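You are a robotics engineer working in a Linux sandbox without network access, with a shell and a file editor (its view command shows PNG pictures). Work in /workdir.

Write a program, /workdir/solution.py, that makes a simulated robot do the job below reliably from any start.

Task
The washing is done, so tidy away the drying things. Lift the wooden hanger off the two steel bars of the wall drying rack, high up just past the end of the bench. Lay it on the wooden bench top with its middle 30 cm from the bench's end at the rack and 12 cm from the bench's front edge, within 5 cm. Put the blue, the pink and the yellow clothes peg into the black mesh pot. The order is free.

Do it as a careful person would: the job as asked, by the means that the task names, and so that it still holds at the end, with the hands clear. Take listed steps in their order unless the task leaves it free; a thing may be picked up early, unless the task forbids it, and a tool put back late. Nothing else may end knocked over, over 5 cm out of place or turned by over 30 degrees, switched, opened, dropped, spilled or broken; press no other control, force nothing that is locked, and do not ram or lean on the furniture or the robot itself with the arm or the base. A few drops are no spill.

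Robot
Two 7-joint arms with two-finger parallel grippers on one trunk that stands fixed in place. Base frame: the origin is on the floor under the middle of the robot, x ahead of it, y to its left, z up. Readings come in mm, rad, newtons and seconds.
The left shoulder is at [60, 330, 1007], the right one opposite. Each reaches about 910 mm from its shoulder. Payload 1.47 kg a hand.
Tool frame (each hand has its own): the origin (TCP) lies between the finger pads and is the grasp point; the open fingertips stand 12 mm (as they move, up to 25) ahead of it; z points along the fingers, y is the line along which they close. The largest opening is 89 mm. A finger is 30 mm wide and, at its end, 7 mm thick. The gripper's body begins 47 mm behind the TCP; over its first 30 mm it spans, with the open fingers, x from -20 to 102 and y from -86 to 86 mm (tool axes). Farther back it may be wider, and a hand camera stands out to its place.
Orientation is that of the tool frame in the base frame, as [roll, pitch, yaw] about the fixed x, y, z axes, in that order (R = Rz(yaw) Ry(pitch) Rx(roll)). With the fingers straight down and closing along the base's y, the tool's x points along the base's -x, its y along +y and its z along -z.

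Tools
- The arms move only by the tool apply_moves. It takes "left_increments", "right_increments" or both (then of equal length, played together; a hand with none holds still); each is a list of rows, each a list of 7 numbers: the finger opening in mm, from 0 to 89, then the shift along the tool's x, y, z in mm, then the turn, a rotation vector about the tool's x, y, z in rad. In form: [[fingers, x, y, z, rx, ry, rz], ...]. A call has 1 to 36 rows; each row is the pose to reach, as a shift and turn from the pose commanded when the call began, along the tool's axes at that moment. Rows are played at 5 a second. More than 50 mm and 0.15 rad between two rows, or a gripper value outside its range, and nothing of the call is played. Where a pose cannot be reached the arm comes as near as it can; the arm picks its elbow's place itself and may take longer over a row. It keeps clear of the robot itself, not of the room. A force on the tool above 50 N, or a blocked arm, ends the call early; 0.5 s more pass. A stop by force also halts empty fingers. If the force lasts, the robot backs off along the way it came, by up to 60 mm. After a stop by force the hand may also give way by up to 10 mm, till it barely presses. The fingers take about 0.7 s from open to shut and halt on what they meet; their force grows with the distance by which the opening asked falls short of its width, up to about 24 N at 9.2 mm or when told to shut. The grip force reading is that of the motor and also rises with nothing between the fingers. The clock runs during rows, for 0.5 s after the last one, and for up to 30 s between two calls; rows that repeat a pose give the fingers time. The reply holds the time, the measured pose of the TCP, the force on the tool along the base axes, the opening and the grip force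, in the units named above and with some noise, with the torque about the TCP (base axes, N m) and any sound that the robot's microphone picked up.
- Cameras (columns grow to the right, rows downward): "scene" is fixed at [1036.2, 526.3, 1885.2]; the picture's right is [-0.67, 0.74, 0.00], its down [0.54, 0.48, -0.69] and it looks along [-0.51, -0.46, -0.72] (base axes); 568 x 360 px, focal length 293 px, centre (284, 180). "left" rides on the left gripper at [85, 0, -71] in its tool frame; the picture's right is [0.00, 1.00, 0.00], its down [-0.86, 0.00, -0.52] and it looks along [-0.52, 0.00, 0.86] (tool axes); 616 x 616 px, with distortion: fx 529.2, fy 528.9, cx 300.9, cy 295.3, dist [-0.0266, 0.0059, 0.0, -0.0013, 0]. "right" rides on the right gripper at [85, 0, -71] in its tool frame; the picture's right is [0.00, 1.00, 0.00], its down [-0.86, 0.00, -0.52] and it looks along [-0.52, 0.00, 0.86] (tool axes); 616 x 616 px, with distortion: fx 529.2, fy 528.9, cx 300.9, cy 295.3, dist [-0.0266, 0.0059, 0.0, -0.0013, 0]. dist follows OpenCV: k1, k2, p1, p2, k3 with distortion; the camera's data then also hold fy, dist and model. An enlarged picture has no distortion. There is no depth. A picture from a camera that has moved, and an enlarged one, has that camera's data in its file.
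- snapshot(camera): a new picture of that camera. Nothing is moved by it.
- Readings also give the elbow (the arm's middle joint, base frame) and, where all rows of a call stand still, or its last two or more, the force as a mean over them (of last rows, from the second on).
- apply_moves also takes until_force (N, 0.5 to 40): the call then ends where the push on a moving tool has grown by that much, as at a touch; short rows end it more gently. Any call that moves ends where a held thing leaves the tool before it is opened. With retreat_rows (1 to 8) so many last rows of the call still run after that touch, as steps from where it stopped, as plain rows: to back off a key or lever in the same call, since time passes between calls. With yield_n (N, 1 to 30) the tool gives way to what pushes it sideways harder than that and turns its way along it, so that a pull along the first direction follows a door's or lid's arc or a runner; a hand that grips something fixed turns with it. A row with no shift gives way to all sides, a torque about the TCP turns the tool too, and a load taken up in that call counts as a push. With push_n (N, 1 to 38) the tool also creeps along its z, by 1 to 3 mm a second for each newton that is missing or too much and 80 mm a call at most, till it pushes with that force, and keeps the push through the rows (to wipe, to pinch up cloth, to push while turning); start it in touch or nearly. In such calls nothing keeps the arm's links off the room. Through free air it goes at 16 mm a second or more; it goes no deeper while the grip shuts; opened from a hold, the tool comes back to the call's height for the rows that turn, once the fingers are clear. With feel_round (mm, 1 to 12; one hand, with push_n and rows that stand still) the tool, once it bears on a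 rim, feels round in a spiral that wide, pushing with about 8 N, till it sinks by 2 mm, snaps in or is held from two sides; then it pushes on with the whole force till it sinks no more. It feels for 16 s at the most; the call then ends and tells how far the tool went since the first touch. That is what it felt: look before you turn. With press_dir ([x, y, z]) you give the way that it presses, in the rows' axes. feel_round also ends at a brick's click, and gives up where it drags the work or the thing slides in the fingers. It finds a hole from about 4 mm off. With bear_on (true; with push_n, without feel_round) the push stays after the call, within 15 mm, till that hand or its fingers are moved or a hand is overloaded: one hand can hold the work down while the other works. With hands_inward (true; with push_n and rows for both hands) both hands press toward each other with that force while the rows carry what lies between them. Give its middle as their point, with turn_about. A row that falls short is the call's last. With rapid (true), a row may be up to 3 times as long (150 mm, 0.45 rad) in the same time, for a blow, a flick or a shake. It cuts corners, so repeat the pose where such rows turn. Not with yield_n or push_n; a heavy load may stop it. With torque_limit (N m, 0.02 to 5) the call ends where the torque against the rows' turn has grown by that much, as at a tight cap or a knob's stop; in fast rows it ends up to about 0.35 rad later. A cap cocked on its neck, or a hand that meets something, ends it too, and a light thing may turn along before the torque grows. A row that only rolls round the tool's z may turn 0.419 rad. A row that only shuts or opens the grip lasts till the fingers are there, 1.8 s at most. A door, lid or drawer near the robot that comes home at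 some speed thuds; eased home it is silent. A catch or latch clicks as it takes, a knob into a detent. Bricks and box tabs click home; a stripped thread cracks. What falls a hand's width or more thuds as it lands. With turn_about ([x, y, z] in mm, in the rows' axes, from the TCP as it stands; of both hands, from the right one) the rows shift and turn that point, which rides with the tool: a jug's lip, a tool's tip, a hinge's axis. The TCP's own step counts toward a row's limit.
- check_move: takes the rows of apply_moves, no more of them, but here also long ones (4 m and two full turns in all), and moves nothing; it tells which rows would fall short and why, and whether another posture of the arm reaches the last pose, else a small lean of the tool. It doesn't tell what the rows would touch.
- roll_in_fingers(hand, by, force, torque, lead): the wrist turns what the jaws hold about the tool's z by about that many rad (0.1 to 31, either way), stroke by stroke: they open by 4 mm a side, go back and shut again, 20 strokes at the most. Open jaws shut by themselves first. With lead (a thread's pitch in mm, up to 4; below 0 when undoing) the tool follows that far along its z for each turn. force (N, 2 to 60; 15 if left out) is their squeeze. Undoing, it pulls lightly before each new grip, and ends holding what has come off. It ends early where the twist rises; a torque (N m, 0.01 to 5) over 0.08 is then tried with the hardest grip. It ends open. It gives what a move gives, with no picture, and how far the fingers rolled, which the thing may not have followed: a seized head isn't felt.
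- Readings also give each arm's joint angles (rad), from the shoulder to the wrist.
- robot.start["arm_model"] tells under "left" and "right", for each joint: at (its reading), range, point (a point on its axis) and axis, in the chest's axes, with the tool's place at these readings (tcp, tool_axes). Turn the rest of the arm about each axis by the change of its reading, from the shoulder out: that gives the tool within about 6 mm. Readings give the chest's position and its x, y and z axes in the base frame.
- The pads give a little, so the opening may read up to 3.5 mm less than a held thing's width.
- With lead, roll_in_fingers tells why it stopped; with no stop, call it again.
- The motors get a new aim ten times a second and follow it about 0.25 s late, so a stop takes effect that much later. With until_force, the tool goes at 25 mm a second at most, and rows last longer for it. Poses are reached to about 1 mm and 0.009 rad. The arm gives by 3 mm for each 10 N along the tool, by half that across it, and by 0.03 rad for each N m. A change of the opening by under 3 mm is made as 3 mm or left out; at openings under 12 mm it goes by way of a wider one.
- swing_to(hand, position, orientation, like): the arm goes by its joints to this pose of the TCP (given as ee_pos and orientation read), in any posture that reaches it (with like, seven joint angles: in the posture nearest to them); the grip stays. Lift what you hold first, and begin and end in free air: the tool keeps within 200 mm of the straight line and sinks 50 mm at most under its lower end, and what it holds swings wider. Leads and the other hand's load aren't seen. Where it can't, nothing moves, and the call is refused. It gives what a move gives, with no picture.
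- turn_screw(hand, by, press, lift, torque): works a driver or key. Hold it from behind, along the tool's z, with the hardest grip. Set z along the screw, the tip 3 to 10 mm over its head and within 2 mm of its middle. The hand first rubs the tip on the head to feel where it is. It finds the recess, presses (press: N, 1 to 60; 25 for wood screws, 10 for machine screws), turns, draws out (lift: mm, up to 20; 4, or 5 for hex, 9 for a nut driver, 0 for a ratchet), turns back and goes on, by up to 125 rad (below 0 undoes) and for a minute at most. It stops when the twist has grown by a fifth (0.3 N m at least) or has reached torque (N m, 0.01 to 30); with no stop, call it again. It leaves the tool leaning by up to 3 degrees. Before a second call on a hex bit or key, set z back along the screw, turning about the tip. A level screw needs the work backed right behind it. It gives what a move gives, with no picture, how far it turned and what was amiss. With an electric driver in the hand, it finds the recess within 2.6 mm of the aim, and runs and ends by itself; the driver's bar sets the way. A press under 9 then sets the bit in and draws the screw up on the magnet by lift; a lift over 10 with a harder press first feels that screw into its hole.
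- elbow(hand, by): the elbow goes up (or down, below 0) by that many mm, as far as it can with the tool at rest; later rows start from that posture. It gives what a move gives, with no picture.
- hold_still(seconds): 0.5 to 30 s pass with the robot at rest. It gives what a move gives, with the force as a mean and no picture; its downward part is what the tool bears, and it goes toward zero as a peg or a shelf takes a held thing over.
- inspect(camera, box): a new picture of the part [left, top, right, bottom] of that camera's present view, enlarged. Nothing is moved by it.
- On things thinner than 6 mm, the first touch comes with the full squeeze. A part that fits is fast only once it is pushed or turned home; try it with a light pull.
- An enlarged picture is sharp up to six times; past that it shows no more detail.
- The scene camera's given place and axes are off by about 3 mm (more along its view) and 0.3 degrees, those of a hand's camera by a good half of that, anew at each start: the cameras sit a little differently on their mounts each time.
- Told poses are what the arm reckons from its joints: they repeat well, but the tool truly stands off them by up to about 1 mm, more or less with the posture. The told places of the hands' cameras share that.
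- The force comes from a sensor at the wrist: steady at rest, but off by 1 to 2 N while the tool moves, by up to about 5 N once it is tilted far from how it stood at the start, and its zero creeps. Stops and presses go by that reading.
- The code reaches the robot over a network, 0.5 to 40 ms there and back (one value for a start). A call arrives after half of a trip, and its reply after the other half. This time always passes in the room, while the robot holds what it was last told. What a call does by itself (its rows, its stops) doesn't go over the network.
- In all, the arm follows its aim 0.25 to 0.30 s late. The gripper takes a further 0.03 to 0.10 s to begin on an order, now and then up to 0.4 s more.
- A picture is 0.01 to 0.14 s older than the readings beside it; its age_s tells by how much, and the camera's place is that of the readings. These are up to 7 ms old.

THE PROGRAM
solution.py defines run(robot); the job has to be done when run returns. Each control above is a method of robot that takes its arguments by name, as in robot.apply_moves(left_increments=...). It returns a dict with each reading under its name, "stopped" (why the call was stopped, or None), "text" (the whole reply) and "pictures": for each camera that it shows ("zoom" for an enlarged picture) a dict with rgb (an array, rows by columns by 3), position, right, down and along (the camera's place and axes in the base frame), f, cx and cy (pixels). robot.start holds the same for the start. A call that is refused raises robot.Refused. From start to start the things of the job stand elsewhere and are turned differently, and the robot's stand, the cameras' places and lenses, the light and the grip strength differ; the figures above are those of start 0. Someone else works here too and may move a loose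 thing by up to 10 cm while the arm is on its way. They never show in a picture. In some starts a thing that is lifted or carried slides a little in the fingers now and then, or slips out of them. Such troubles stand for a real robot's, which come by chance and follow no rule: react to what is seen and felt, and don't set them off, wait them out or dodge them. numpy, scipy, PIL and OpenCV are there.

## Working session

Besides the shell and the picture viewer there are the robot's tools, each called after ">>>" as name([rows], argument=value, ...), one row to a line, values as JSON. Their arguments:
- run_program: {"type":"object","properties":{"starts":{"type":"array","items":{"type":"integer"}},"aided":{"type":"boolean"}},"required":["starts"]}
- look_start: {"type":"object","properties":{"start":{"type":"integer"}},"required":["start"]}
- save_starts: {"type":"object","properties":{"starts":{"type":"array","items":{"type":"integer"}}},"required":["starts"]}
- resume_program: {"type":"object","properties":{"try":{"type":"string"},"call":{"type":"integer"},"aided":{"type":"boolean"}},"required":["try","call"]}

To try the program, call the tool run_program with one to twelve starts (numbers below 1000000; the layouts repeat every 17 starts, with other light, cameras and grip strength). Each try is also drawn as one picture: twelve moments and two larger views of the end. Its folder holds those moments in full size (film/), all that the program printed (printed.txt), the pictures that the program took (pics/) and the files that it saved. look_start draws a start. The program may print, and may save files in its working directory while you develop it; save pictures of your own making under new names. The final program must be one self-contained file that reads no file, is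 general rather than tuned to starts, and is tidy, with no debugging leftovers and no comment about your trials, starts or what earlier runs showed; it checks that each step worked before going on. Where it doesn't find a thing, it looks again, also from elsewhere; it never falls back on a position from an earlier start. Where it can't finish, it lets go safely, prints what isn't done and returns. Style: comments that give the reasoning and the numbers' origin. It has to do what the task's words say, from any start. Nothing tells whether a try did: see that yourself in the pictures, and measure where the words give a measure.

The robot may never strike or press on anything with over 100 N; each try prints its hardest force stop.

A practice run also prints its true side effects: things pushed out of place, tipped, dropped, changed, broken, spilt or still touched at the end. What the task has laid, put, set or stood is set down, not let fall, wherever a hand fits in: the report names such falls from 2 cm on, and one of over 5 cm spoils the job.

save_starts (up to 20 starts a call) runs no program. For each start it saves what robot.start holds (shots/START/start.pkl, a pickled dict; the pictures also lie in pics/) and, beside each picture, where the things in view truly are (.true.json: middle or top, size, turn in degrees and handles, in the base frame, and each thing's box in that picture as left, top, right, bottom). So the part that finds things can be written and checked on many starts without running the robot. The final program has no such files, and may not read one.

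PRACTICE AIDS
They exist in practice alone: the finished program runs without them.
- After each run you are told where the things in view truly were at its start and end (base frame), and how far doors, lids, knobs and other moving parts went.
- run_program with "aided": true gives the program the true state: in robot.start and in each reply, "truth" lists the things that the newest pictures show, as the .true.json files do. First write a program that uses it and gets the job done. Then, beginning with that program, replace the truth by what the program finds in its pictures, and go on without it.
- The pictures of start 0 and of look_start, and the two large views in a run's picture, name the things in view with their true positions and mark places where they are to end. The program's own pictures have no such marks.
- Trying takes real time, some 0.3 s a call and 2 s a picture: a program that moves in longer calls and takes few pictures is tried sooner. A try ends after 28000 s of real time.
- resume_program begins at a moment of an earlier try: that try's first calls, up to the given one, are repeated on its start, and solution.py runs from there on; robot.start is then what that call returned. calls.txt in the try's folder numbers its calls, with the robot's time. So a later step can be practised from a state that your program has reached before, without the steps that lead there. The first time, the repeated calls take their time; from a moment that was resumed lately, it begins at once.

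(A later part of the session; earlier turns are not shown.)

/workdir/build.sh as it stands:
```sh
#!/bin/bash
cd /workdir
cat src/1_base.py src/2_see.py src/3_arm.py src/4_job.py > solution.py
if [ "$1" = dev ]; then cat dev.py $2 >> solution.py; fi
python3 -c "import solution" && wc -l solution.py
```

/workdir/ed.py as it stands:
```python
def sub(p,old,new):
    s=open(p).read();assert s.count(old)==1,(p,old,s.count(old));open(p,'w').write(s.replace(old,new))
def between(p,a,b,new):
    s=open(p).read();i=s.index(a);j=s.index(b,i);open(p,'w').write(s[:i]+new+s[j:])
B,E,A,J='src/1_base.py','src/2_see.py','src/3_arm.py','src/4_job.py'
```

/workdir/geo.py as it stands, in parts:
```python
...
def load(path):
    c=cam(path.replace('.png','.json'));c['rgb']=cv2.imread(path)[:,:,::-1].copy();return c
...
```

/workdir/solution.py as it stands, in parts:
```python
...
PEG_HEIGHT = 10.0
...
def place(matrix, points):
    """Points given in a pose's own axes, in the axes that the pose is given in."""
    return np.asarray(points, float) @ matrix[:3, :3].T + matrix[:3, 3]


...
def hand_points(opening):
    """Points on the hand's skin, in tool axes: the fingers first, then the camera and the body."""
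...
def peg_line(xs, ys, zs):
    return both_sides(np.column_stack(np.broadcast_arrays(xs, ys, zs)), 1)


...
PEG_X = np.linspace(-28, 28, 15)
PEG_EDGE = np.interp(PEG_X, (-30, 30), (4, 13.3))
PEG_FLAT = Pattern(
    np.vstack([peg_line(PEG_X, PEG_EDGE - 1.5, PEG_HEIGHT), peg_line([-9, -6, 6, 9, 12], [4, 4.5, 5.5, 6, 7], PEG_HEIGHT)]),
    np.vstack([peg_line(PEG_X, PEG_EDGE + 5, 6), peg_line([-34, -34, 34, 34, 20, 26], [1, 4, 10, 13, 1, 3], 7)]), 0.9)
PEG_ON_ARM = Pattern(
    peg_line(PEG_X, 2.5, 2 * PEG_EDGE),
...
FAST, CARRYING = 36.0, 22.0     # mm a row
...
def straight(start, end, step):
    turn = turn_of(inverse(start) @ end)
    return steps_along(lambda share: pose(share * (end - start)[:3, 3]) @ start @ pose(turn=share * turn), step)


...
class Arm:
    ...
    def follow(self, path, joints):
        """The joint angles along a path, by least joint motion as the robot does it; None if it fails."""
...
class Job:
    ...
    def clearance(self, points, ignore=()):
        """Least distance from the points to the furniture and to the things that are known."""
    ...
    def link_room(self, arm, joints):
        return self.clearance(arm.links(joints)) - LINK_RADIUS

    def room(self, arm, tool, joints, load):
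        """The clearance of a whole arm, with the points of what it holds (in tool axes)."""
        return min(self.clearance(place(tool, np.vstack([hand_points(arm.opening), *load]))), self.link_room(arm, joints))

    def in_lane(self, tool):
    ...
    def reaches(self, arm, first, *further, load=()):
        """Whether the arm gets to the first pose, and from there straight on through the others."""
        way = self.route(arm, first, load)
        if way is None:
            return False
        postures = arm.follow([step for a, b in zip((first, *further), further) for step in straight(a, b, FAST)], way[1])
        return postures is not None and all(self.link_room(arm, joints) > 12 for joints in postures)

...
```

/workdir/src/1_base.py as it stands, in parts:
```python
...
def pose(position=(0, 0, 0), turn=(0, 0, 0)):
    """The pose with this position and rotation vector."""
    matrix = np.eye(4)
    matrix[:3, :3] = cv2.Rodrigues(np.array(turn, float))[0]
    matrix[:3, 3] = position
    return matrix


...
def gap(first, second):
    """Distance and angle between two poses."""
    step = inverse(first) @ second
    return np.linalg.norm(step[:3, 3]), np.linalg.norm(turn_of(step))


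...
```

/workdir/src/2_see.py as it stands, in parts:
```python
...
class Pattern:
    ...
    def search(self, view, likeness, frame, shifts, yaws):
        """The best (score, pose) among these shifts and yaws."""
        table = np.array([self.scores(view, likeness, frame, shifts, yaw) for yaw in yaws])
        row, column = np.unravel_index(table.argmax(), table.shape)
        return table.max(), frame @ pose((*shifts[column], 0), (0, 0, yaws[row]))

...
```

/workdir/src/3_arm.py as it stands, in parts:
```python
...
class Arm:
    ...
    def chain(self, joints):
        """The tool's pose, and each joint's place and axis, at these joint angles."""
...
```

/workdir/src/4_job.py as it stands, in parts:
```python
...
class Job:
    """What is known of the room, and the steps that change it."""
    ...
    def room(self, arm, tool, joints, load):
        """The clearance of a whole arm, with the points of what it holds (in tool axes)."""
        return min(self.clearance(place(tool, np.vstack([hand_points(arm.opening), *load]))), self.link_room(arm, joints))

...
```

```bash
cd /workdir && python3 - <<'E'
from ed import *
sub(E, """    np.vstack([peg_line(PEG_X, PEG_EDGE - 1.5, PEG_HEIGHT), peg_line([-9, -6, 6, 9, 12], [4, 4.5, 5.5, 6, 7], PEG_HEIGHT)]),
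""", """    np.vstack([peg_line(PEG_X, PEG_EDGE - 1.5, PEG_HEIGHT),
               peg_line([-9, -6, 6, 9, 12], [4, 4.5, 5.5, 6, 7], PEG_HEIGHT)]),
""")
sub(J, """        return min(self.clearance(place(tool, np.vstack([hand_points(arm.opening), *load]))), self.link_room(arm, joints))
""", """        hand = place(tool, np.vstack([hand_points(arm.opening), *load]))
        return min(self.clearance(hand), self.link_room(arm, joints))
""")
sub(J, """        postures = arm.follow([step for a, b in zip((first, *further), further) for step in straight(a, b, FAST)], way[1])
""", """        path = [step for a, b in zip((first, *further), further) for step in straight(a, b, FAST)]
        postures = arm.follow(path, way[1])
""")
E
./build.sh; awk 'length>120{print FILENAME": "FNR": "length}' solution.py; diff solution.py runs/017_start3015/solution.py; python3 -c "
for s in range(4000,4024): print(s, s%17, end='; ')"
```

```text
1203 solution.py
284,285c284
<     np.vstack([peg_line(PEG_X, PEG_EDGE - 1.5, PEG_HEIGHT),
<                peg_line([-9, -6, 6, 9, 12], [4, 4.5, 5.5, 6, 7], PEG_HEIGHT)]),
---
>     np.vstack([peg_line(PEG_X, PEG_EDGE - 1.5, PEG_HEIGHT), peg_line([-9, -6, 6, 9, 12], [4, 4.5, 5.5, 6, 7], PEG_HEIGHT)]),
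693,694c692
<         hand = place(tool, np.vstack([hand_points(arm.opening), *load]))
<         return min(self.clearance(hand), self.link_room(arm, joints))
---
>         return min(self.clearance(place(tool, np.vstack([hand_points(arm.opening), *load]))), self.link_room(arm, joints))
726,727c724
<         path = [step for a, b in zip((first, *further), further) for step in straight(a, b, FAST)]
<         postures = arm.follow(path, way[1])
---
>         postures = arm.follow([step for a, b in zip((first, *further), further) for step in straight(a, b, FAST)], way[1])
4000 5; 4001 6; 4002 7; 4003 8; 4004 9; 4005 10; 4006 11; 4007 12; 4008 13; 4009 14; 4010 15; 4011 16; 4012 0; 4013 1; 4014 2; 4015 3; 4016 4; 4017 5; 4018 6; 4019 7; 4020 8; 4021 9; 4022 10; 4023 11; 
```

>>> run_program(starts=[4000,4001,4002,4003,4004,4005,4006,4007,4008,4009,4010,4011])

```text
start 4000: the program ran to its end; ended at 208 s after 106 calls; force stops 0; side effects: none; picture: runs/018_start4000/film.png
truly, at the start (base frame, mm): clothes peg middle [587.0, 74.0, 855.0], turned -26.0 degrees; pen pot middle [744.0, 392.0, 899.0], turned 0.0 degrees; clothes peg middle [791.0, 230.0, 855.0], turned -78.0 degrees; clothes peg middle [404.0, 89.0, 855.0], turned -139.0 degrees; wooden hanger middle [432.0, -310.0, 1444.0], turned -45.0 degrees; folding bench right end top [612.0, 166.0, 850.0], turned -135.0 degrees; press heat dial middle [673.0, -204.0, 920.0], turned to 0.0 degrees (shut 0.0, open 210.0)
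truly, at the end (base frame, mm): clothes peg middle [747.0, 397.0, 859.0], turned 179.0 degrees; pen pot middle [746.0, 393.0, 899.0], turned 0.0 degrees; clothes peg middle [748.0, 395.0, 881.0], turned 158.0 degrees; clothes peg middle [748.0, 391.0, 870.0], turned -178.0 degrees; wooden hanger middle [607.0, 164.0, 856.0], turned 46.0 degrees; folding bench right end top [612.0, 166.0, 850.0], turned -135.0 degrees; press heat dial middle [673.0, -204.0, 920.0], turned to 0.0 degrees (shut 0.0, open 210.0); press plug middle [857.0, -475.0, 1000.0], turned -135.0 degrees
truly, parts that move: press heat dial turns from 0 (shut) to 210 (open) degrees: 0 at the start, 0 to 0 on the way, 0 at the end; press head turns from 0 (shut) to 62 (open) degrees: 61.9 at the start, 61.9 to 61.9 on the way, 61.9 at the end; softener drawer slides from 0 (shut) to 336 (open) mm: 0 at the start, 0 to 0 on the way, 0 at the end; brushes drawer slides from 0 (shut) to 336 (open) mm: 0 at the start, 0 to 0 on the way, 0 at the end
The pink peg: it slipped out of the fingers.
Done: the pegs are in the pot, and the hanger lies 8 mm from its goal.

start 4001: the program ran to its end; ended at 196 s after 101 calls; force stops 0; side effects: none; picture: runs/018_start4001/film.png
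truly, at the start (base frame, mm): clothes peg middle [675.0, 145.0, 855.0], turned 177.0 degrees; pen pot middle [739.0, 244.0, 899.0], turned -8.0 degrees; clothes peg middle [564.0, 183.0, 855.0], turned 67.0 degrees; clothes peg middle [423.0, 1.0, 855.0], turned -137.0 degrees; wooden hanger middle [361.0, -381.0, 1444.0], turned -45.0 degrees; folding bench right end top [541.0, 95.0, 850.0], turned -135.0 degrees; press heat dial middle [602.0, -274.0, 920.0], turned to 0.0 degrees (shut 0.0, open 210.0); press cord middle [759.0, -516.0, 883.0]
truly, at the end (base frame, mm): clothes peg middle [739.0, 249.0, 870.0], turned 175.0 degrees; pen pot middle [739.0, 244.0, 899.0], turned -8.0 degrees; clothes peg middle [739.0, 248.0, 881.0], turned -33.0 degrees; clothes peg middle [742.0, 244.0, 859.0], turned 171.0 degrees; wooden hanger middle [536.0, 86.0, 856.0], turned 45.0 degrees; folding bench right end top [541.0, 95.0, 850.0], turned -135.0 degrees; press heat dial middle [602.0, -274.0, 920.0], turned to 0.0 degrees (shut 0.0, open 210.0)
truly, parts that move: press heat dial turns from 0 (shut) to 210 (open) degrees: 0 at the start, 0 to 0 on the way, 0 at the end; brushes drawer slides from 0 (shut) to 336 (open) mm: 0 at the start, 0 to 0 on the way, 0 at the end; softener drawer slides from 0 (shut) to 336 (open) mm: 0 at the start, 0 to 0 on the way, 0 at the end; press head turns from 0 (shut) to 62 (open) degrees: 61.9 at the start, 61.9 to 61.9 on the way, 61.9 at the end
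Done: the pegs are in the pot, and the hanger lies 6 mm from its goal.

start 4002: the program ran to its end; ended at 201 s after 102 calls; force stops 0; side effects: none; picture: runs/018_start4002/film.png
truly, at the start (base frame, mm): clothes peg middle [570.0, 24.0, 855.0], turned -53.0 degrees; pen pot middle [754.0, 197.0, 899.0], turned -88.0 degrees; clothes peg middle [605.0, 260.0, 855.0], turned 78.0 degrees; clothes peg middle [407.0, 36.0, 855.0], turned 94.0 degrees; wooden hanger middle [361.0, -381.0, 1444.0], turned -45.0 degrees; folding bench right end top [541.0, 95.0, 850.0], turned -135.0 degrees; press heat dial middle [602.0, -274.0, 920.0], turned to 0.0 degrees (shut 0.0, open 210.0); press plug middle [786.0, -546.0, 1000.0], turned -135.0 degrees; press cord middle [759.0, -516.0, 883.0]
truly, at the end (base frame, mm): clothes peg middle [750.0, 188.0, 859.0], turned -2.0 degrees; pen pot middle [754.0, 197.0, 899.0], turned -88.0 degrees; clothes peg middle [752.0, 183.0, 875.0], turned -4.0 degrees; clothes peg middle [759.0, 206.0, 868.0], turned 165.0 degrees; wooden hanger middle [533.0, 85.0, 856.0], turned 34.0 degrees; folding bench right end top [541.0, 95.0, 850.0], turned -135.0 degrees; press heat dial middle [602.0, -274.0, 920.0], turned to 0.0 degrees (shut 0.0, open 210.0); press plug middle [786.0, -546.0, 1000.0], turned -135.0 degrees
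truly, parts that move: press heat dial turns from 0 (shut) to 210 (open) degrees: 0 at the start, 0 to 0 on the way, 0 at the end; press head turns from 0 (shut) to 62 (open) degrees: 61.9 at the start, 61.9 to 61.9 on the way, 61.9 at the end; brushes drawer slides from 0 (shut) to 336 (open) mm: 0 at the start, 0 to 0 on the way, 0 at the end
Done: the pegs are in the pot, and the hanger lies 7 mm from its goal.

start 4003: the program ran to its end; ended at 197 s after 98 calls; force stops 0; side effects: none; picture: runs/018_start4003/film.png
truly, at the start (base frame, mm): clothes peg middle [487.0, 87.0, 855.0], turned 123.0 degrees; pen pot middle [817.0, 253.0, 899.0], turned 122.0 degrees; clothes peg middle [641.0, 313.0, 855.0], turned -67.0 degrees; clothes peg middle [684.0, 206.0, 855.0], turned 74.0 degrees; wooden hanger middle [397.0, -345.0, 1444.0], turned -45.0 degrees; folding bench right end top [576.0, 131.0, 850.0], turned -135.0 degrees; press heat dial middle [638.0, -239.0, 920.0], turned to 0.0 degrees (shut 0.0, open 210.0); press plug middle [822.0, -511.0, 1000.0], turned -135.0 degrees; press cord middle [795.0, -481.0, 883.0]
truly, at the end (base frame, mm): clothes peg middle [823.0, 256.0, 859.0], turned 174.0 degrees; pen pot middle [817.0, 253.0, 899.0], turned 122.0 degrees; clothes peg middle [817.0, 258.0, 870.0], turned -68.0 degrees; clothes peg middle [816.0, 255.0, 881.0], turned 0.0 degrees; wooden hanger middle [575.0, 127.0, 856.0], turned 45.0 degrees; folding bench right end top [576.0, 131.0, 850.0], turned -135.0 degrees; press heat dial middle [638.0, -239.0, 920.0], turned to 0.0 degrees (shut 0.0, open 210.0); press plug middle [822.0, -511.0, 1000.0], turned -135.0 degrees; press cord middle [795.0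, -481.0, 883.0]
truly, parts that move: press heat dial turns from 0 (shut) to 210 (open) degrees: 0 at the start, 0 to 0 on the way, 0 at the end; press head turns from 0 (shut) to 62 (open) degrees: 61.9 at the start, 61.9 to 61.9 on the way, 61.9 at the end; brushes drawer slides from 0 (shut) to 336 (open) mm: 0 at the start, 0 to 0 on the way, 0 at the end
Done: the pegs are in the pot, and the hanger lies 8 mm from its goal.

start 4004: the program ran to its end; ended at 193 s after 99 calls; force stops 0; side effects: none; picture: runs/018_start4004/film.png
truly, at the start (base frame, mm): clothes peg middle [697.0, 344.0, 855.0], turned 163.0 degrees; pen pot middle [740.0, 213.0, 899.0], turned 175.0 degrees; clothes peg middle [605.0, 120.0, 855.0], turned -105.0 degrees; clothes peg middle [602.0, 292.0, 855.0], turned 171.0 degrees; wooden hanger middle [361.0, -381.0, 1444.0], turned -45.0 degrees; folding bench right end top [541.0, 95.0, 850.0], turned -135.0 degrees; press heat dial middle [602.0, -274.0, 920.0], turned to 0.0 degrees (shut 0.0, open 210.0); press plug middle [786.0, -546.0, 1000.0], turned -135.0 degrees; press cord middle [759.0, -516.0, 883.0]
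truly, at the end (base frame, mm): clothes peg middle [743.0, 220.0, 881.0], turned -176.0 degrees; pen pot middle [740.0, 213.0, 899.0], turned 176.0 degrees; clothes peg middle [737.0, 212.0, 859.0], turned 14.0 degrees; clothes peg middle [741.0, 210.0, 870.0], turned 143.0 degrees; wooden hanger middle [536.0, 89.0, 856.0], turned 39.0 degrees; folding bench right end top [541.0, 95.0, 850.0], turned -135.0 degrees; press heat dial middle [602.0, -274.0, 920.0], turned to 0.0 degrees (shut 0.0, open 210.0); press plug middle [786.0, -546.0, 1000.0], turned -135.0 degrees
truly, parts that move: press heat dial turns from 0 (shut) to 210 (open) degrees: 0 at the start, 0 to 0 on the way, 0 at the end; press head turns from 0 (shut) to 62 (open) degrees: 61.9 at the start, 61.9 to 61.9 on the way, 61.9 at the end; bleach cupboard door turns from 0 (shut) to 100 (open) degrees: 0 at the start, 0 to 0 on the way, 0 at the end; brushes drawer slides from 0 (shut) to 336 (open) mm: 0 at the start, 0 to 0 on the way, 0 at the end
Done: the pegs are in the pot, and the hanger lies 6 mm from its goal.

start 4005: the program ran to its end; ended at 193 s after 98 calls; force stops 0; side effects: none; picture: runs/018_start4005/film.png
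truly, at the start (base frame, mm): clothes peg middle [689.0, 373.0, 855.0], turned -107.0 degrees; pen pot middle [717.0, 229.0, 899.0], turned 125.0 degrees; clothes peg middle [419.0, 74.0, 855.0], turned 179.0 degrees; clothes peg middle [611.0, 211.0, 855.0], turned -57.0 degrees; wooden hanger middle [397.0, -345.0, 1444.0], turned -45.0 degrees; folding bench right end top [576.0, 131.0, 850.0], turned -135.0 degrees; press heat dial middle [638.0, -239.0, 920.0], turned to 0.0 degrees (shut 0.0, open 210.0); press plug middle [822.0, -511.0, 1000.0], turned -135.0 degrees; press cord middle [795.0, -481.0, 883.0]
truly, at the end (base frame, mm): clothes peg middle [719.0, 228.0, 881.0], turned 169.0 degrees; pen pot middle [717.0, 229.0, 899.0], turned 126.0 degrees; clothes peg middle [722.0, 228.0, 859.0], turned 171.0 degrees; clothes peg middle [712.0, 228.0, 870.0], turned -11.0 degrees; wooden hanger middle [571.0, 125.0, 856.0], turned 25.0 degrees; folding bench right end top [576.0, 131.0, 850.0], turned -135.0 degrees; press heat dial middle [638.0, -239.0, 920.0], turned to 0.0 degrees (shut 0.0, open 210.0); press plug middle [822.0, -511.0, 1000.0], turned -135.0 degrees
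truly, parts that move: press heat dial turns from 0 (shut) to 210 (open) degrees: 0 at the start, 0 to 0 on the way, 0 at the end; brushes drawer slides from 0 (shut) to 336 (open) mm: 0 at the start, 0 to 0 on the way, 0 at the end
Done: the pegs are in the pot, and the hanger lies 6 mm from its goal.

start 4006: the program ran to its end; ended at 200 s after 99 calls; force stops 0; side effects: none; picture: runs/018_start4006/film.png
truly, at the start (base frame, mm): clothes peg middle [584.0, 127.0, 855.0], turned -117.0 degrees; pen pot middle [732.0, 245.0, 899.0], turned 121.0 degrees; clothes peg middle [611.0, 264.0, 855.0], turned -97.0 degrees; clothes peg middle [506.0, 0.0, 855.0], turned -125.0 degrees; wooden hanger middle [397.0, -345.0, 1444.0], turned -45.0 degrees; folding bench right end top [576.0, 131.0, 850.0], turned -135.0 degrees; press heat dial middle [638.0, -239.0, 920.0], turned to 0.0 degrees (shut 0.0, open 210.0); press cord middle [795.0, -481.0, 883.0]
truly, at the end (base frame, mm): clothes peg middle [736.0, 249.0, 859.0], turned 176.0 degrees; pen pot middle [732.0, 245.0, 899.0], turned 121.0 degrees; clothes peg middle [734.0, 243.0, 881.0], turned 166.0 degrees; clothes peg middle [733.0, 246.0, 870.0], turned 172.0 degrees; wooden hanger middle [574.0, 124.0, 856.0], turned 33.0 degrees; folding bench right end top [576.0, 131.0, 850.0], turned -135.0 degrees; press heat dial middle [638.0, -239.0, 920.0], turned to 0.0 degrees (shut 0.0, open 210.0)
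truly, parts that move: press heat dial turns from 0 (shut) to 210 (open) degrees: 0 at the start, 0 to 0 on the way, 0 at the end; brushes drawer slides from 0 (shut) to 336 (open) mm: 0 at the start, 0 to 0 on the way, 0 at the end; softener drawer slides from 0 (shut) to 336 (open) mm: 0 at the start, 0 to 0 on the way, 0 at the end; press head turns from 0 (shut) to 62 (open) degrees: 61.9 at the start, 61.9 to 61.9 on the way, 61.9 at the end
Done: the pegs are in the pot, and the hanger lies 7 mm from its goal.

start 4007: the program ran to its end; ended at 200 s after 103 calls; force stops 0; side effects: none; picture: runs/018_start4007/film.png
truly, at the start (base frame, mm): clothes peg middle [447.0, 154.0, 855.0], turned 43.0 degrees; pen pot middle [694.0, 267.0, 899.0], turned -95.0 degrees; clothes peg middle [499.0, 40.0, 855.0], turned 29.0 degrees; clothes peg middle [605.0, 23.0, 855.0], turned -56.0 degrees; wooden hanger middle [397.0, -345.0, 1444.0], turned -45.0 degrees; folding bench right end top [576.0, 131.0, 850.0], turned -135.0 degrees; press heat dial middle [638.0, -239.0, 920.0], turned to 0.0 degrees (shut 0.0, open 210.0); press plug middle [822.0, -511.0, 1000.0], turned -135.0 degrees; press cord middle [795.0, -481.0, 883.0]
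truly, at the end (base frame, mm): clothes peg middle [697.0, 264.0, 859.0], turned 177.0 degrees; pen pot middle [696.0, 267.0, 899.0], turned -95.0 degrees; clothes peg middle [703.0, 282.0, 894.0], turned 80.0 degrees; clothes peg middle [696.0, 260.0, 870.0], turned 169.0 degrees; wooden hanger middle [572.0, 127.0, 856.0], turned 45.0 degrees; folding bench right end top [576.0, 131.0, 850.0], turned -135.0 degrees; press heat dial middle [638.0, -239.0, 920.0], turned to 0.0 degrees (shut 0.0, open 210.0); press plug middle [822.0, -511.0, 1000.0], turned -135.0 degrees
truly, parts that move: press heat dial turns from 0 (shut) to 210 (open) degrees: 0 at the start, 0 to 0 on the way, 0 at the end; brushes drawer slides from 0 (shut) to 336 (open) mm: 0 at the start, 0 to 0 on the way, 0 at the end; softener drawer slides from 0 (shut) to 336 (open) mm: 0 at the start, 0 to 0 on the way, 0 at the end; press head turns from 0 (shut) to 62 (open) degrees: 61.9 at the start, 61.9 to 61.9 on the way, 61.9 at the end
Done: the pegs are in the pot, and the hanger lies 7 mm from its goal.

start 4008: the program ran to its end; ended at 196 s after 98 calls; force stops 0; side effects: none; picture: runs/018_start4008/film.png
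truly, at the start (base frame, mm): clothes peg middle [445.0, 49.0, 855.0], turned -87.0 degrees; pen pot middle [684.0, 337.0, 899.0], turned 58.0 degrees; clothes peg middle [542.0, 35.0, 855.0], turned -8.0 degrees; clothes peg middle [657.0, 189.0, 855.0], turned -4.0 degrees; wooden hanger middle [361.0, -381.0, 1444.0], turned -45.0 degrees; folding bench right end top [541.0, 95.0, 850.0], turned -135.0 degrees; press heat dial middle [602.0, -274.0, 920.0], turned to 0.0 degrees (shut 0.0, open 210.0); press cord middle [759.0, -516.0, 883.0]
truly, at the end (base frame, mm): clothes peg middle [684.0, 337.0, 859.0], turned -27.0 degrees; pen pot middle [684.0, 337.0, 899.0], turned 58.0 degrees; clothes peg middle [679.0, 328.0, 870.0], turned -15.0 degrees; clothes peg middle [684.0, 347.0, 875.0], turned -9.0 degrees; wooden hanger middle [535.0, 91.0, 856.0], turned 45.0 degrees; folding bench right end top [541.0, 95.0, 850.0], turned -135.0 degrees; press heat dial middle [602.0, -274.0, 920.0], turned to 0.0 degrees (shut 0.0, open 210.0)
truly, parts that move: press heat dial turns from 0 (shut) to 210 (open) degrees: 0 at the start, 0 to 0 on the way, 0 at the end; softener drawer slides from 0 (shut) to 336 (open) mm: 0 at the start, 0 to 0 on the way, 0 at the end; press head turns from 0 (shut) to 62 (open) degrees: 61.9 at the start, 61.9 to 61.9 on the way, 61.9 at the end; brushes drawer slides from 0 (shut) to 336 (open) mm: 0 at the start, 0 to 0 on the way, 0 at the end
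Done: the pegs are in the pot, and the hanger lies 6 mm from its goal.

start 4009: the program ran to its end; ended at 154 s after 80 calls; force stops 0; side effects: spare hanger is still touched; picture: runs/018_start4009/film.png
truly, at the start (base frame, mm): clothes peg middle [459.0, 81.0, 855.0], turned -43.0 degrees; pen pot middle [697.0, 307.0, 899.0], turned -43.0 degrees; clothes peg middle [480.0, 169.0, 855.0], turned 27.0 degrees; clothes peg middle [701.0, 135.0, 855.0], turned 92.0 degrees; wooden hanger middle [361.0, -381.0, 1444.0], turned -45.0 degrees; folding bench right end top [541.0, 95.0, 850.0], turned -135.0 degrees; press heat dial middle [602.0, -274.0, 920.0], turned to 0.0 degrees (shut 0.0, open 210.0); press plug middle [786.0, -546.0, 1000.0], turned -135.0 degrees; press cord middle [759.0, -516.0, 883.0]
truly, at the end (base frame, mm): clothes peg middle [692.0, 305.0, 859.0], turned 1.0 degrees; pen pot middle [697.0, 307.0, 899.0], turned -43.0 degrees; clothes peg middle [699.0, 313.0, 870.0], turned -30.0 degrees; clothes peg middle [698.0, 299.0, 885.0], turned -164.0 degrees; wooden hanger middle [361.0, -381.0, 1483.0], turned -45.0 degrees; folding bench right end top [541.0, 95.0, 850.0], turned -135.0 degrees; bath cloth middle [180.0, -741.0, 1342.0], its own corners [[248.0, -648.0, 1209.0], [90.0, -796.0, 1207.0], [125.0, -840.0, 1280.0], [276.0, -681.0, 1279.0]], 18% lying open
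truly, parts that move: press heat dial turns from 0 (shut) to 210 (open) degrees: 0 at the start, 0 to 0 on the way, 0 at the end; press head turns from 0 (shut) to 62 (open) degrees: 61.9 at the start, 61.9 to 61.9 on the way, 61.9 at the end
The hanger: the right arm has no clear way.
Stopped: the right hand keeps its load, as there is nothing beneath to set it on.
Not done: the hanger does not lie at its place.

start 4010: the program ran to its end; ended at 194 s after 100 calls; force stops 0; side effects: none; picture: runs/018_start4010/film.png
truly, at the start (base frame, mm): clothes peg middle [500.0, 40.0, 855.0], turned 78.0 degrees; pen pot middle [704.0, 288.0, 899.0], turned -149.0 degrees; clothes peg middle [683.0, 106.0, 855.0], turned 108.0 degrees; clothes peg middle [351.0, 43.0, 855.0], turned -59.0 degrees; wooden hanger middle [397.0, -345.0, 1444.0], turned -45.0 degrees; folding bench right end top [576.0, 131.0, 850.0], turned -135.0 degrees; press heat dial middle [638.0, -239.0, 920.0], turned to 0.0 degrees (shut 0.0, open 210.0); press cord middle [795.0, -481.0, 883.0]
truly, at the end (base frame, mm): clothes peg middle [707.0, 292.0, 859.0], turned -178.0 degrees; pen pot middle [704.0, 288.0, 899.0], turned -149.0 degrees; clothes peg middle [701.0, 286.0, 883.0], turned -179.0 degrees; clothes peg middle [708.0, 290.0, 870.0], turned 104.0 degrees; wooden hanger middle [576.0, 124.0, 856.0], turned 45.0 degrees; folding bench right end top [576.0, 131.0, 850.0], turned -135.0 degrees
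truly, parts that move: press heat dial turns from 0 (shut) to 210 (open) degrees: 0 at the start, 0 to 0 on the way, 0 at the end; brushes drawer slides from 0 (shut) to 336 (open) mm: 0 at the start, 0 to 0 on the way, 0 at the end; softener drawer slides from 0 (shut) to 336 (open) mm: 0 at the start, 0 to 0 on the way, 0 at the end; press head turns from 0 (shut) to 62 (open) degrees: 61.9 at the start, 61.9 to 61.9 on the way, 61.9 at the end
Done: the pegs are in the pot, and the hanger lies 8 mm from its goal.

start 4011: the program ran to its end; ended at 196 s after 99 calls; force stops 0; side effects: none; picture: runs/018_start4011/film.png
truly, at the start (base frame, mm): clothes peg middle [553.0, 156.0, 855.0], turned -56.0 degrees; pen pot middle [727.0, 314.0, 899.0], turned -164.0 degrees; clothes peg middle [576.0, -81.0, 855.0], turned 129.0 degrees; clothes peg middle [490.0, -50.0, 855.0], turned 143.0 degrees; wooden hanger middle [397.0, -416.0, 1444.0], turned -45.0 degrees; folding bench right end top [576.0, 60.0, 850.0], turned -135.0 degrees; press heat dial middle [638.0, -310.0, 920.0], turned to 0.0 degrees (shut 0.0, open 210.0); press head middle [902.0, -237.0, 1138.0], turned to 61.9 degrees (shut 0.0, open 62.0); press plug middle [822.0, -581.0, 1000.0], turned -135.0 degrees; linen press middle [877.0, -212.0, 915.0], turned -135.0 degrees
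truly, at the end (base frame, mm): clothes peg middle [724.0, 309.0, 859.0], turned 11.0 degrees; pen pot middle [727.0, 314.0, 899.0], turned -164.0 degrees; clothes peg middle [729.0, 308.0, 870.0], turned 163.0 degrees; clothes peg middle [727.0, 322.0, 881.0], turned -154.0 degrees; wooden hanger middle [575.0, 51.0, 856.0], turned 45.0 degrees; folding bench right end top [576.0, 60.0, 850.0], turned -135.0 degrees; press heat dial middle [638.0, -310.0, 920.0], turned to 0.0 degrees (shut 0.0, open 210.0)
truly, parts that move: press heat dial turns from 0 (shut) to 210 (open) degrees: 0 at the start, 0 to 0 on the way, 0 at the end; press head turns from 0 (shut) to 62 (open) degrees: 61.9 at the start, 61.9 to 61.9 on the way, 61.9 at the end; brushes drawer slides from 0 (shut) to 336 (open) mm: 0 at the start, 0 to 0 on the way, 0 at the end
Done: the pegs are in the pot, and the hanger lies 7 mm from its goal.
```

View /workdir/runs/018_start4009/film.png

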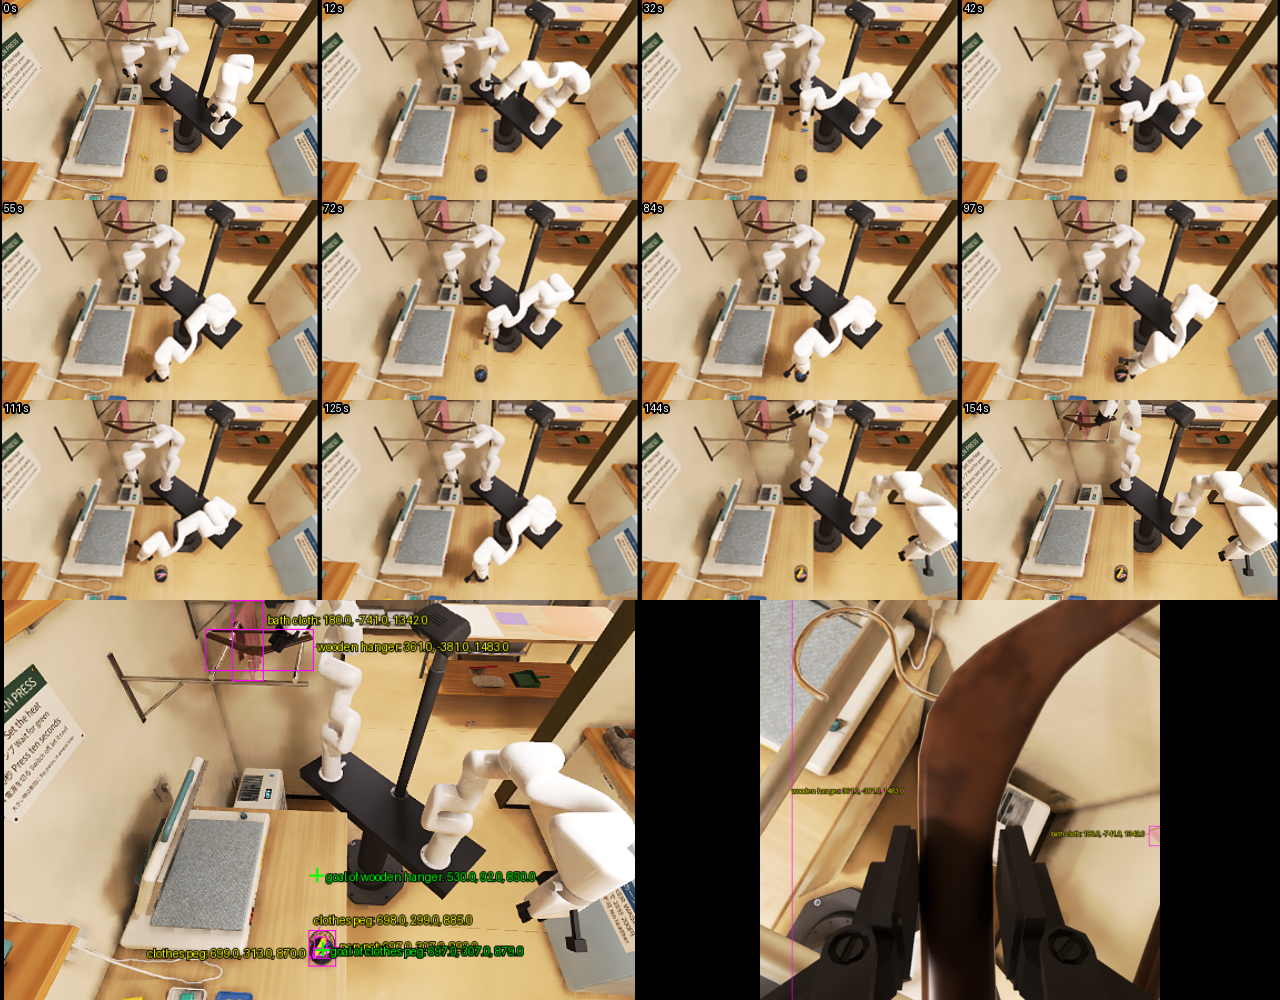

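```bash
cd /workdir && tail -14 runs/018_start4009/calls.txt; ls runs/018_start4009/pics | tail -8; cat dev.py; cat ed.py; cat mont.py
```

```text
67 130.9 s apply_moves
68 130.9 s snapshot
69 135.8 s apply_moves
70 139.2 s apply_moves
71 141.2 s swing_to
72 143.9 s apply_moves
73 143.9 s snapshot
74 146.1 s apply_moves
75 146.1 s snapshot
76 147.8 s apply_moves
77 149.7 s apply_moves
78 151.7 s apply_moves
79 153.8 s apply_moves
80 153.8 s snapshot
086_left.json
086_left.png
093_right.json
093_right.png
095_right.json
095_right.png
101_right.json
101_right.png


# ======== DEV ONLY
import time as _time, functools as _ft
np.set_printoptions(precision=1,suppress=True,linewidth=200)
_run=run
class _Spy:
    def __init__(s,r): s._r=r;s.start=r.start;s.Refused=r.Refused;s.n=0;s.truth=None;s.t=0
    def __getattr__(s,k):
        f=getattr(s._r,k)
        def g(**kw):
            r=f(**kw);s.n+=1;s.t=r.get('time_s')
            if k=='snapshot': s.truth=r.get('truth');print(f'      [{s.n}] snap {kw["camera"]}')
            elif k=='swing_to': print(f'      [{s.n}] t{s.t} SWING r n1 {r["right_ee_pos"]} q{r["right_joint angles"]} {r["stopped"]}')
            else:
                h='left' if 'left_increments' in kw else 'right'
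                print(f'      [{s.n}] t{s.t} {h[0]} n{len(kw[h+"_increments"])} {np.array(r[h+"_ee_pos"])} op{r[h+"_opening"]} F{r[h+"_force"]} q{r[h+"_joint angles"]} {(r["stopped"] or "")[:90]}')
            return r
        return g
def _pose(m): return f'{m[:3,3]} rot{np.degrees(Rotation.from_matrix(m[:3,:3]).as_euler("xyz"))}'
def _fmt(v):
    if isinstance(v,np.ndarray) and v.shape==(4,4): return _pose(v)
    if isinstance(v,Peg): return 'Peg '+_pose(v.pose)+(' flat' if v.pattern is PEG_FLAT else ' ON-ARM')
    if isinstance(v,tuple): return '('+', '.join(_fmt(x) for x in v)+')'
    if isinstance(v,(float,np.floating)): return f'{v:.2f}'
    if isinstance(v,(str,set,bool,int,np.bool_)) or v is None: return str(v)
    return type(v).__name__
def _near(m):
    T=_SPY.truth
    if not T or m is None: return ''
    T=[t for t in T if 'centre' in t]
    if not T: return ''
    t=min(T,key=lambda t:np.linalg.norm(np.array(t['centre'])[:2]-m[:2,3])+.1*abs(t['centre'][2]-m[2,3]))
    return f"  TRUE {t['name']} {t['centre']} yaw{t.get('yaw')} tilt{t.get('tilt')} err{m[:3,3]-t['centre']}"
def _trace(owner,name,show=None,args=False):
    f=getattr(owner,name) if owner is not None else globals()[name]
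    @_ft.wraps(f)
    def g(*a,**k):
        t=_time.process_time()
        if args: print('>>',name,*[x for x in a if isinstance(x,str)])
        v=f(*a,**k)
        if not args and (show is None or show(v,a) is not None):
            print('  ',name,*[x for x in a if isinstance(x,str)],_fmt(v),'' if show is None else show(v,a),f'({_time.process_time()-t:.1f}s)')
        return v
    setattr(owner,name,g) if owner is not None else globals().__setitem__(name,g)
_trace(None,'bench_corner');_trace(None,'find_pot',lambda v,a:_near(v[1]) if v[0]>.25 else None)
_trace(None,'find_peg',lambda v,a:_near(v.pose) if v else None);_trace(None,'colours_in_pot')
_trace(None,'find_hanger',lambda v,a:_near(v[1]) if v[0]>0 else '');_trace(None,'fit_hanger',lambda v,a:_near(v[1]))
_trace(Job,'choose_grip');_trace(Job,'laying_pose');_trace(Job,'peg_in_hand',lambda v,a:_near(a[0].left.tool@v.pose));_trace(Job,'hanger_in_hand',lambda v,a:_near(a[1].tool@v))
for _n in ('survey','put_away','drop_in_pot','move_hanger','set_down','search_pot'): _trace(Job,_n,args=True)
_LOOKS=[];_look=Arm.look
def _look2(self):
    import pickle,inspect
    v=_look(self);_LOOKS.append(dict(side=self.side,tool=self.tool,opening=self.opening,truth=_SPY.truth,n=_SPY.n,by=[f.function for f in inspect.stack()[1:7] if f.function!='g']))
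    pickle.dump(_LOOKS,open('looks.pkl','wb'));return v
Arm.look=_look2
def run(robot):
    global _SPY
    import builtins
    log=open('log.txt','w');old=builtins.print
    def pr(*a,**k):
        old(*a,file=log,flush=True)
        if a and isinstance(a[0],str) and a[0][:1].isupper(): old(*a)
    globals()['print']=pr
    _SPY=_Spy(robot);_run(_SPY)
def sub(p,old,new):
    s=open(p).read();assert s.count(old)==1,(p,old,s.count(old));open(p,'w').write(s.replace(old,new))
def between(p,a,b,new):
    s=open(p).read();i=s.index(a);j=s.index(b,i);open(p,'w').write(s[:i]+new+s[j:])
B,E,A,J='src/1_base.py','src/2_see.py','src/3_arm.py','src/4_job.py'
import cv2,sys,numpy as np
def mont(files,out,cols,scale=1.):
    ims=[cv2.imread(f) if isinstance(f,str) else f for f in files]
    ims=[cv2.resize(i,None,fx=scale,fy=scale,interpolation=cv2.INTER_AREA if scale<1 else cv2.INTER_CUBIC) for i in ims]
    h=max(i.shape[0] for i in ims);w=max(i.shape[1] for i in ims)
    rows=-(-len(ims)//cols);M=np.zeros((rows*h,cols*w,3),np.uint8)
    for k,i in enumerate(ims):
        y,x=k//cols*h,k%cols*w;M[y:y+i.shape[0],x:x+i.shape[1]]=i
        if isinstance(files[k],str):
            t=files[k].replace('runs/','').replace('/pics','').replace('.png','')[-28:]
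            cv2.putText(M,t,(x+3,y+12),0,.4,(0,0,0),3);cv2.putText(M,t,(x+3,y+12),0,.4,(255,255,255),1)
    cv2.imwrite(out,M)
if __name__=='__main__': mont(sys.argv[3:],'/workdir/pics/m.png',int(sys.argv[1]),float(sys.argv[2]))
```

```bash
cd /workdir && cat > solution.py <<'E'
import pickle
def run(robot):
    s=dict(robot.start); s.pop('pictures',None)
    pickle.dump(s,open('state.pkl','wb'))
    print({k:v for k,v in s.items() if k.startswith('right') or k=='stopped'}, list(s))
E
```

```text
(no output)
```

>>> resume_program(try="018_start4009", call=79)

```text
start 4009: the program ran to its end; ended at 154 s after 0 calls; force stops 0; side effects: spare hanger is still touched; picture: runs/019_start4009/film.png
truly, at the start (base frame, mm): clothes peg middle [459.0, 81.0, 855.0], turned -43.0 degrees; pen pot middle [697.0, 307.0, 899.0], turned -43.0 degrees; clothes peg middle [480.0, 169.0, 855.0], turned 27.0 degrees; clothes peg middle [701.0, 135.0, 855.0], turned 92.0 degrees; wooden hanger middle [361.0, -381.0, 1444.0], turned -45.0 degrees; folding bench right end top [541.0, 95.0, 850.0], turned -135.0 degrees; press heat dial middle [602.0, -274.0, 920.0], turned to 0.0 degrees (shut 0.0, open 210.0); press plug middle [786.0, -546.0, 1000.0], turned -135.0 degrees; press cord middle [759.0, -516.0, 883.0]
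truly, at the end (base frame, mm): clothes peg middle [692.0, 305.0, 859.0], turned 1.0 degrees; pen pot middle [697.0, 307.0, 899.0], turned -43.0 degrees; clothes peg middle [699.0, 313.0, 870.0], turned -30.0 degrees; clothes peg middle [698.0, 299.0, 885.0], turned -164.0 degrees; wooden hanger middle [361.0, -381.0, 1483.0], turned -45.0 degrees; folding bench right end top [541.0, 95.0, 850.0], turned -135.0 degrees; bath cloth middle [180.0, -741.0, 1342.0], its own corners [[248.0, -648.0, 1209.0], [90.0, -796.0, 1207.0], [125.0, -840.0, 1280.0], [276.0, -681.0, 1279.0]], 18% lying open
truly, parts that move: press heat dial turns from 0 (shut) to 210 (open) degrees: 0 at the start, 0 to 0 on the way, 0 at the end; brushes drawer slides from 0 (shut) to 336 (open) mm: 0 at the start, 0 to 0 on the way, 0 at the end; softener drawer slides from 0 (shut) to 336 (open) mm: 0 at the start, 0 to 0 on the way, 0 at the end; press head turns from 0 (shut) to 62 (open) degrees: 61.9 at the start, 61.9 to 61.9 on the way, 61.9 at the end
{'stopped': None, 'right_ee_pos': [301.7, -341.0, 1505.2], 'right_orientation': [2.926, -0.693, -0.169], 'right_force': [0.0, 0.1, -1.0], 'right_mean force': [-0.27, 0.23, -0.92], 'right_moment': [0.0, -0.01, -0.01], 'right_opening': 29.6, 'right_grip_force': 21.6, 'right_joint angles': [-0.054, -0.262, 0.328, 0.686, -0.475, 2.107, 0.162], 'right_elbow': [33.0, -311.9, 1303.0], "right joints allow a turn about the tool's z of": [3.142, -3.316]} ['stopped', 'text', 'time_s', 'left_ee_pos', 'left_orientation', 'left_force', 'left_mean force', 'left_moment', 'left_opening', 'left_grip_force', 'left_joint angles', 'left_elbow', 'right_ee_pos', 'right_orientation', 'right_force', 'right_mean force', 'right_moment', 'right_opening', 'right_grip_force',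 'right_joint angles', 'right_elbow', "right joints allow a turn about the tool's z of", 'chest position', 'chest axes', 'arm_model']
```

```bash
cd /workdir && ./build.sh && cat > t4009.py <<'E'
import pickle,numpy as np
np.set_printoptions(precision=3,suppress=True,linewidth=200)
from solution import *
class R: 
    class Refused(Exception): pass
R.start=pickle.load(open('runs/019_start4009/state.pkl','rb'))
j=Job(R); j.bench=pose((236,-36,850),(0,0,-np.pi/4))
a=j.right
t,p,ax=a.chain(a.joints)
print('model-vs-read',gap(t,a.tool),'reach',np.linalg.norm(p[4]-p[1]), 'limits',a.limits)
for q4 in (0.2,0.3,0.4,0.5,0.55,0.6,0.65,0.686,0.7,0.75,0.8,0.9):
    q=a.joints.copy();q[3]=q4;t,p,ax=a.chain(q);print(q4,np.linalg.norm(p[4]-p[1]))
print(a.follow([a.tool],a.joints))
print('room',j.room(a,a.tool,a.joints,()))
E
python3 t4009.py; grep -h -A4 ">> move_hanger" -A16 runs/01[256]_start*/log.txt | grep " r n8 \| r n7 \| r n9 " | grep "op29\|op30\|op28" | cut -c1-150
```

```text
1203 solution.py
model-vs-read (np.float64(0.3836314209556632), np.float64(0.0020874295876810445)) reach 642.2480480993318 limits [[-3.004 -1.975 -3.004 -0.002 -3.004 -1.608 -3.004]
 [ 3.004  2.009  3.004  3.109  3.004  3.057  3.004]]
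0.2 645.6401100946304
0.3 648.0470487434718
0.4 648.8453544018118
0.5 648.0329910498027
0.55 647.0232955469392
0.6 645.6120305622109
0.65 643.8000962758069
0.686 642.2480480993318
0.7 641.5886486714198
0.75 638.9790989789726
0.8 635.9731129990762
0.9 628.7797633791896
None
room 50.277498880152365
```

```bash
cd /workdir && cat > treach.py <<'E'
import re,glob,pickle,numpy as np,sys
from solution import *
class R: 
    class Refused(Exception): pass
R.start=pickle.load(open('runs/019_start4009/state.pkl','rb'))
j=Job(R)
def reach(q):
    p=j.right.chain(np.array(q))[1];return np.linalg.norm(p[4]-p[1])
for f in sorted(glob.glob('runs/01[256]_start*/log.txt')):
    m={'l':(0,''),'r':(0,'')};mq={'l':np.zeros(7),'r':np.zeros(7)}
    for l in open(f):
        g=re.search(r'\[(\d+)\] t[\d.]+ ([lr]) n\d+ (\[.*?\]) .* q(\[.*?\])',l)
        if g:
            q=eval(g[4]);m[g[2]]=max(m[g[2]],(round(reach(q),1),g[1],g[3]));mq[g[2]]=np.maximum(mq[g[2]],np.abs(q))
    s=int(f.split('start')[1].split('/')[0])
    print(f[5:8],s%17,'L',m['l'][0],'R',m['r'][0],m['r'][2],'maxq L',mq['l'][[2,4,6]].round(1),'R',mq['r'][[2,4,6]].round(1))
E
python3 treach.py | sort -k2 -n
```

```text
015 0 L 635.6 R 624.8 [ 283.2 -262.6 1539.6] maxq L [0.4 0.6 1.3] R [0.7 1.8 2.1]
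016 0 L 635.1 R 624.9 [ 334.4 -301.7 1506.5] maxq L [0.4 0.6 1.3] R [0.7 1.8 2.2]
015 1 L 635.0 R 637.1 [ 316.8 -223.2 1539.7] maxq L [0.3 0.6 1.3] R [0.9 1.6 2. ]
016 1 L 633.9 R 635.7 [ 319.6 -226.5 1539.3] maxq L [0.3 0.6 1.3] R [0.9 1.6 2.1]
015 2 L 648.8 R 641.6 [ 335.8 -304.2 1502.8] maxq L [0.5 0.6 1.2] R [0.7 1.9 2.3]
016 2 L 635.2 R 623.4 [ 281.7 -262.5 1540.6] maxq L [0.4 0.6 1.2] R [0.7 1.8 2.2]
015 3 L 635.0 R 626.1 [ 281.4 -262.9 1540.6] maxq L [0.4 0.6 1.1] R [0.7 2.4 2.3]
016 3 L 638.6 R 624.2 [ 285.7 -259.  1539.3] maxq L [0.4 0.6 1.1] R [0.7 2.5 2.4]
015 4 L 637.2 R 626.6 [ 336.1 -304.2 1507.7] maxq L [0.5 0.6 1.9] R [0.7 2.4 2.3]
016 4 L 638.6 R 624.5 [ 285.3 -260.5 1540.4] maxq L [0.5 0.6 1.9] R [0.7 2.3 2.3]
015 5 L 636.0 R 635.9 [ 314.7 -223.9 1539.3] maxq L [0.4 0.6 1.3] R [0.9 2.  2.4]
016 5 L 633.3 R 636.0 [ 317.2 -227.7 1540.8] maxq L [0.4 0.6 1.3] R [0.9 1.6 2.1]
016 6 L 634.7 R 641.8 [ 300.5 -338.  1506.6] maxq L [0.5 0.6 1.5] R [0.7 1.4 1.8]
012 8 L 648.7 R 624.5 [ 282.5 -261.5 1540.3] maxq L [0.5 0.6 1.4] R [0.7 1.8 2.1]
015 8 L 637.8 R 622.9 [ 282.6 -260.9 1539.5] maxq L [0.4 0.6 1.4] R [0.7 2.  2.4]
016 8 L 635.9 R 625.4 [ 281.8 -258.1 1539.6] maxq L [0.4 0.6 1.4] R [0.7 1.8 2.1]
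016 9 L 633.9 R 639.7 [ 300.7 -340.9 1506.5] maxq L [0.5 0.6 1.5] R [0.7 1.7 2.1]
016 10 L 637.1 R 623.3 [ 282.6 -261.5 1540.3] maxq L [0.4 1.2 1.9] R [0.7 2.3 2.3]
012 11 L 636.7 R 624.7 [ 287.3 -261.4 1540.6] maxq L [0.5 0.6 1.6] R [0.7 2.1 2.3]
016 11 L 636.2 R 624.7 [ 283.1 -261.3 1540.8] maxq L [0.4 0.6 1.6] R [0.7 2.  2.2]
012 12 L 635.1 R 622.8 [ 284.1 -261.2 1539.9] maxq L [0.6 0.6 2.7] R [0.7 1.8 2.2]
015 12 L 634.2 R 623.5 [ 284.2 -260.3 1539.8] maxq L [0.6 0.6 2.7] R [0.7 1.5 2. ]
012 13 L 636.0 R 641.4 [ 302.7 -339.2 1506.3] maxq L [0.5 0.6 1.2] R [0.7 1.6 2. ]
015 13 L 632.9 R 639.3 [ 301.6 -340.6 1506.3] maxq L [0.5 0.6 2.3] R [0.7 1.6 2. ]
012 14 L 638.6 R 616.4 [ 247.4 -293.9 1540. ] maxq L [0.5 0.6 1.3] R [0.9 2.2 2.6]
015 14 L 637.6 R 641.6 [ 300.6 -338.7 1506.7] maxq L [0.5 0.6 1.3] R [0.7 1.6 2. ]
012 15 L 640.1 R 629.0 [ 334.8 -304.3 1507.9] maxq L [0.4 0.6 1.2] R [0.7 1.8 2.1]
015 15 L 643.4 R 626.6 [ 284.1 -256.2 1539.5] maxq L [0.4 0.6 1.2] R [0.7 1.7 2. ]
012 16 L 634.9 R 641.1 [ 337.3 -373.4 1507. ] maxq L [0.6 0.7 1.2] R [2.7 1.5 2. ]
015 16 L 633.8 R 639.6 [ 336.8 -373.4 1505.4] maxq L [1.2 0.8 2.3] R [2.7 1.5 2.1]
016 16 L 635.0 R 635.5 [ 338.8 -376.7 1502.6] maxq L [0.7 0.7 1.2] R [2.7 1.5 2. ]
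```

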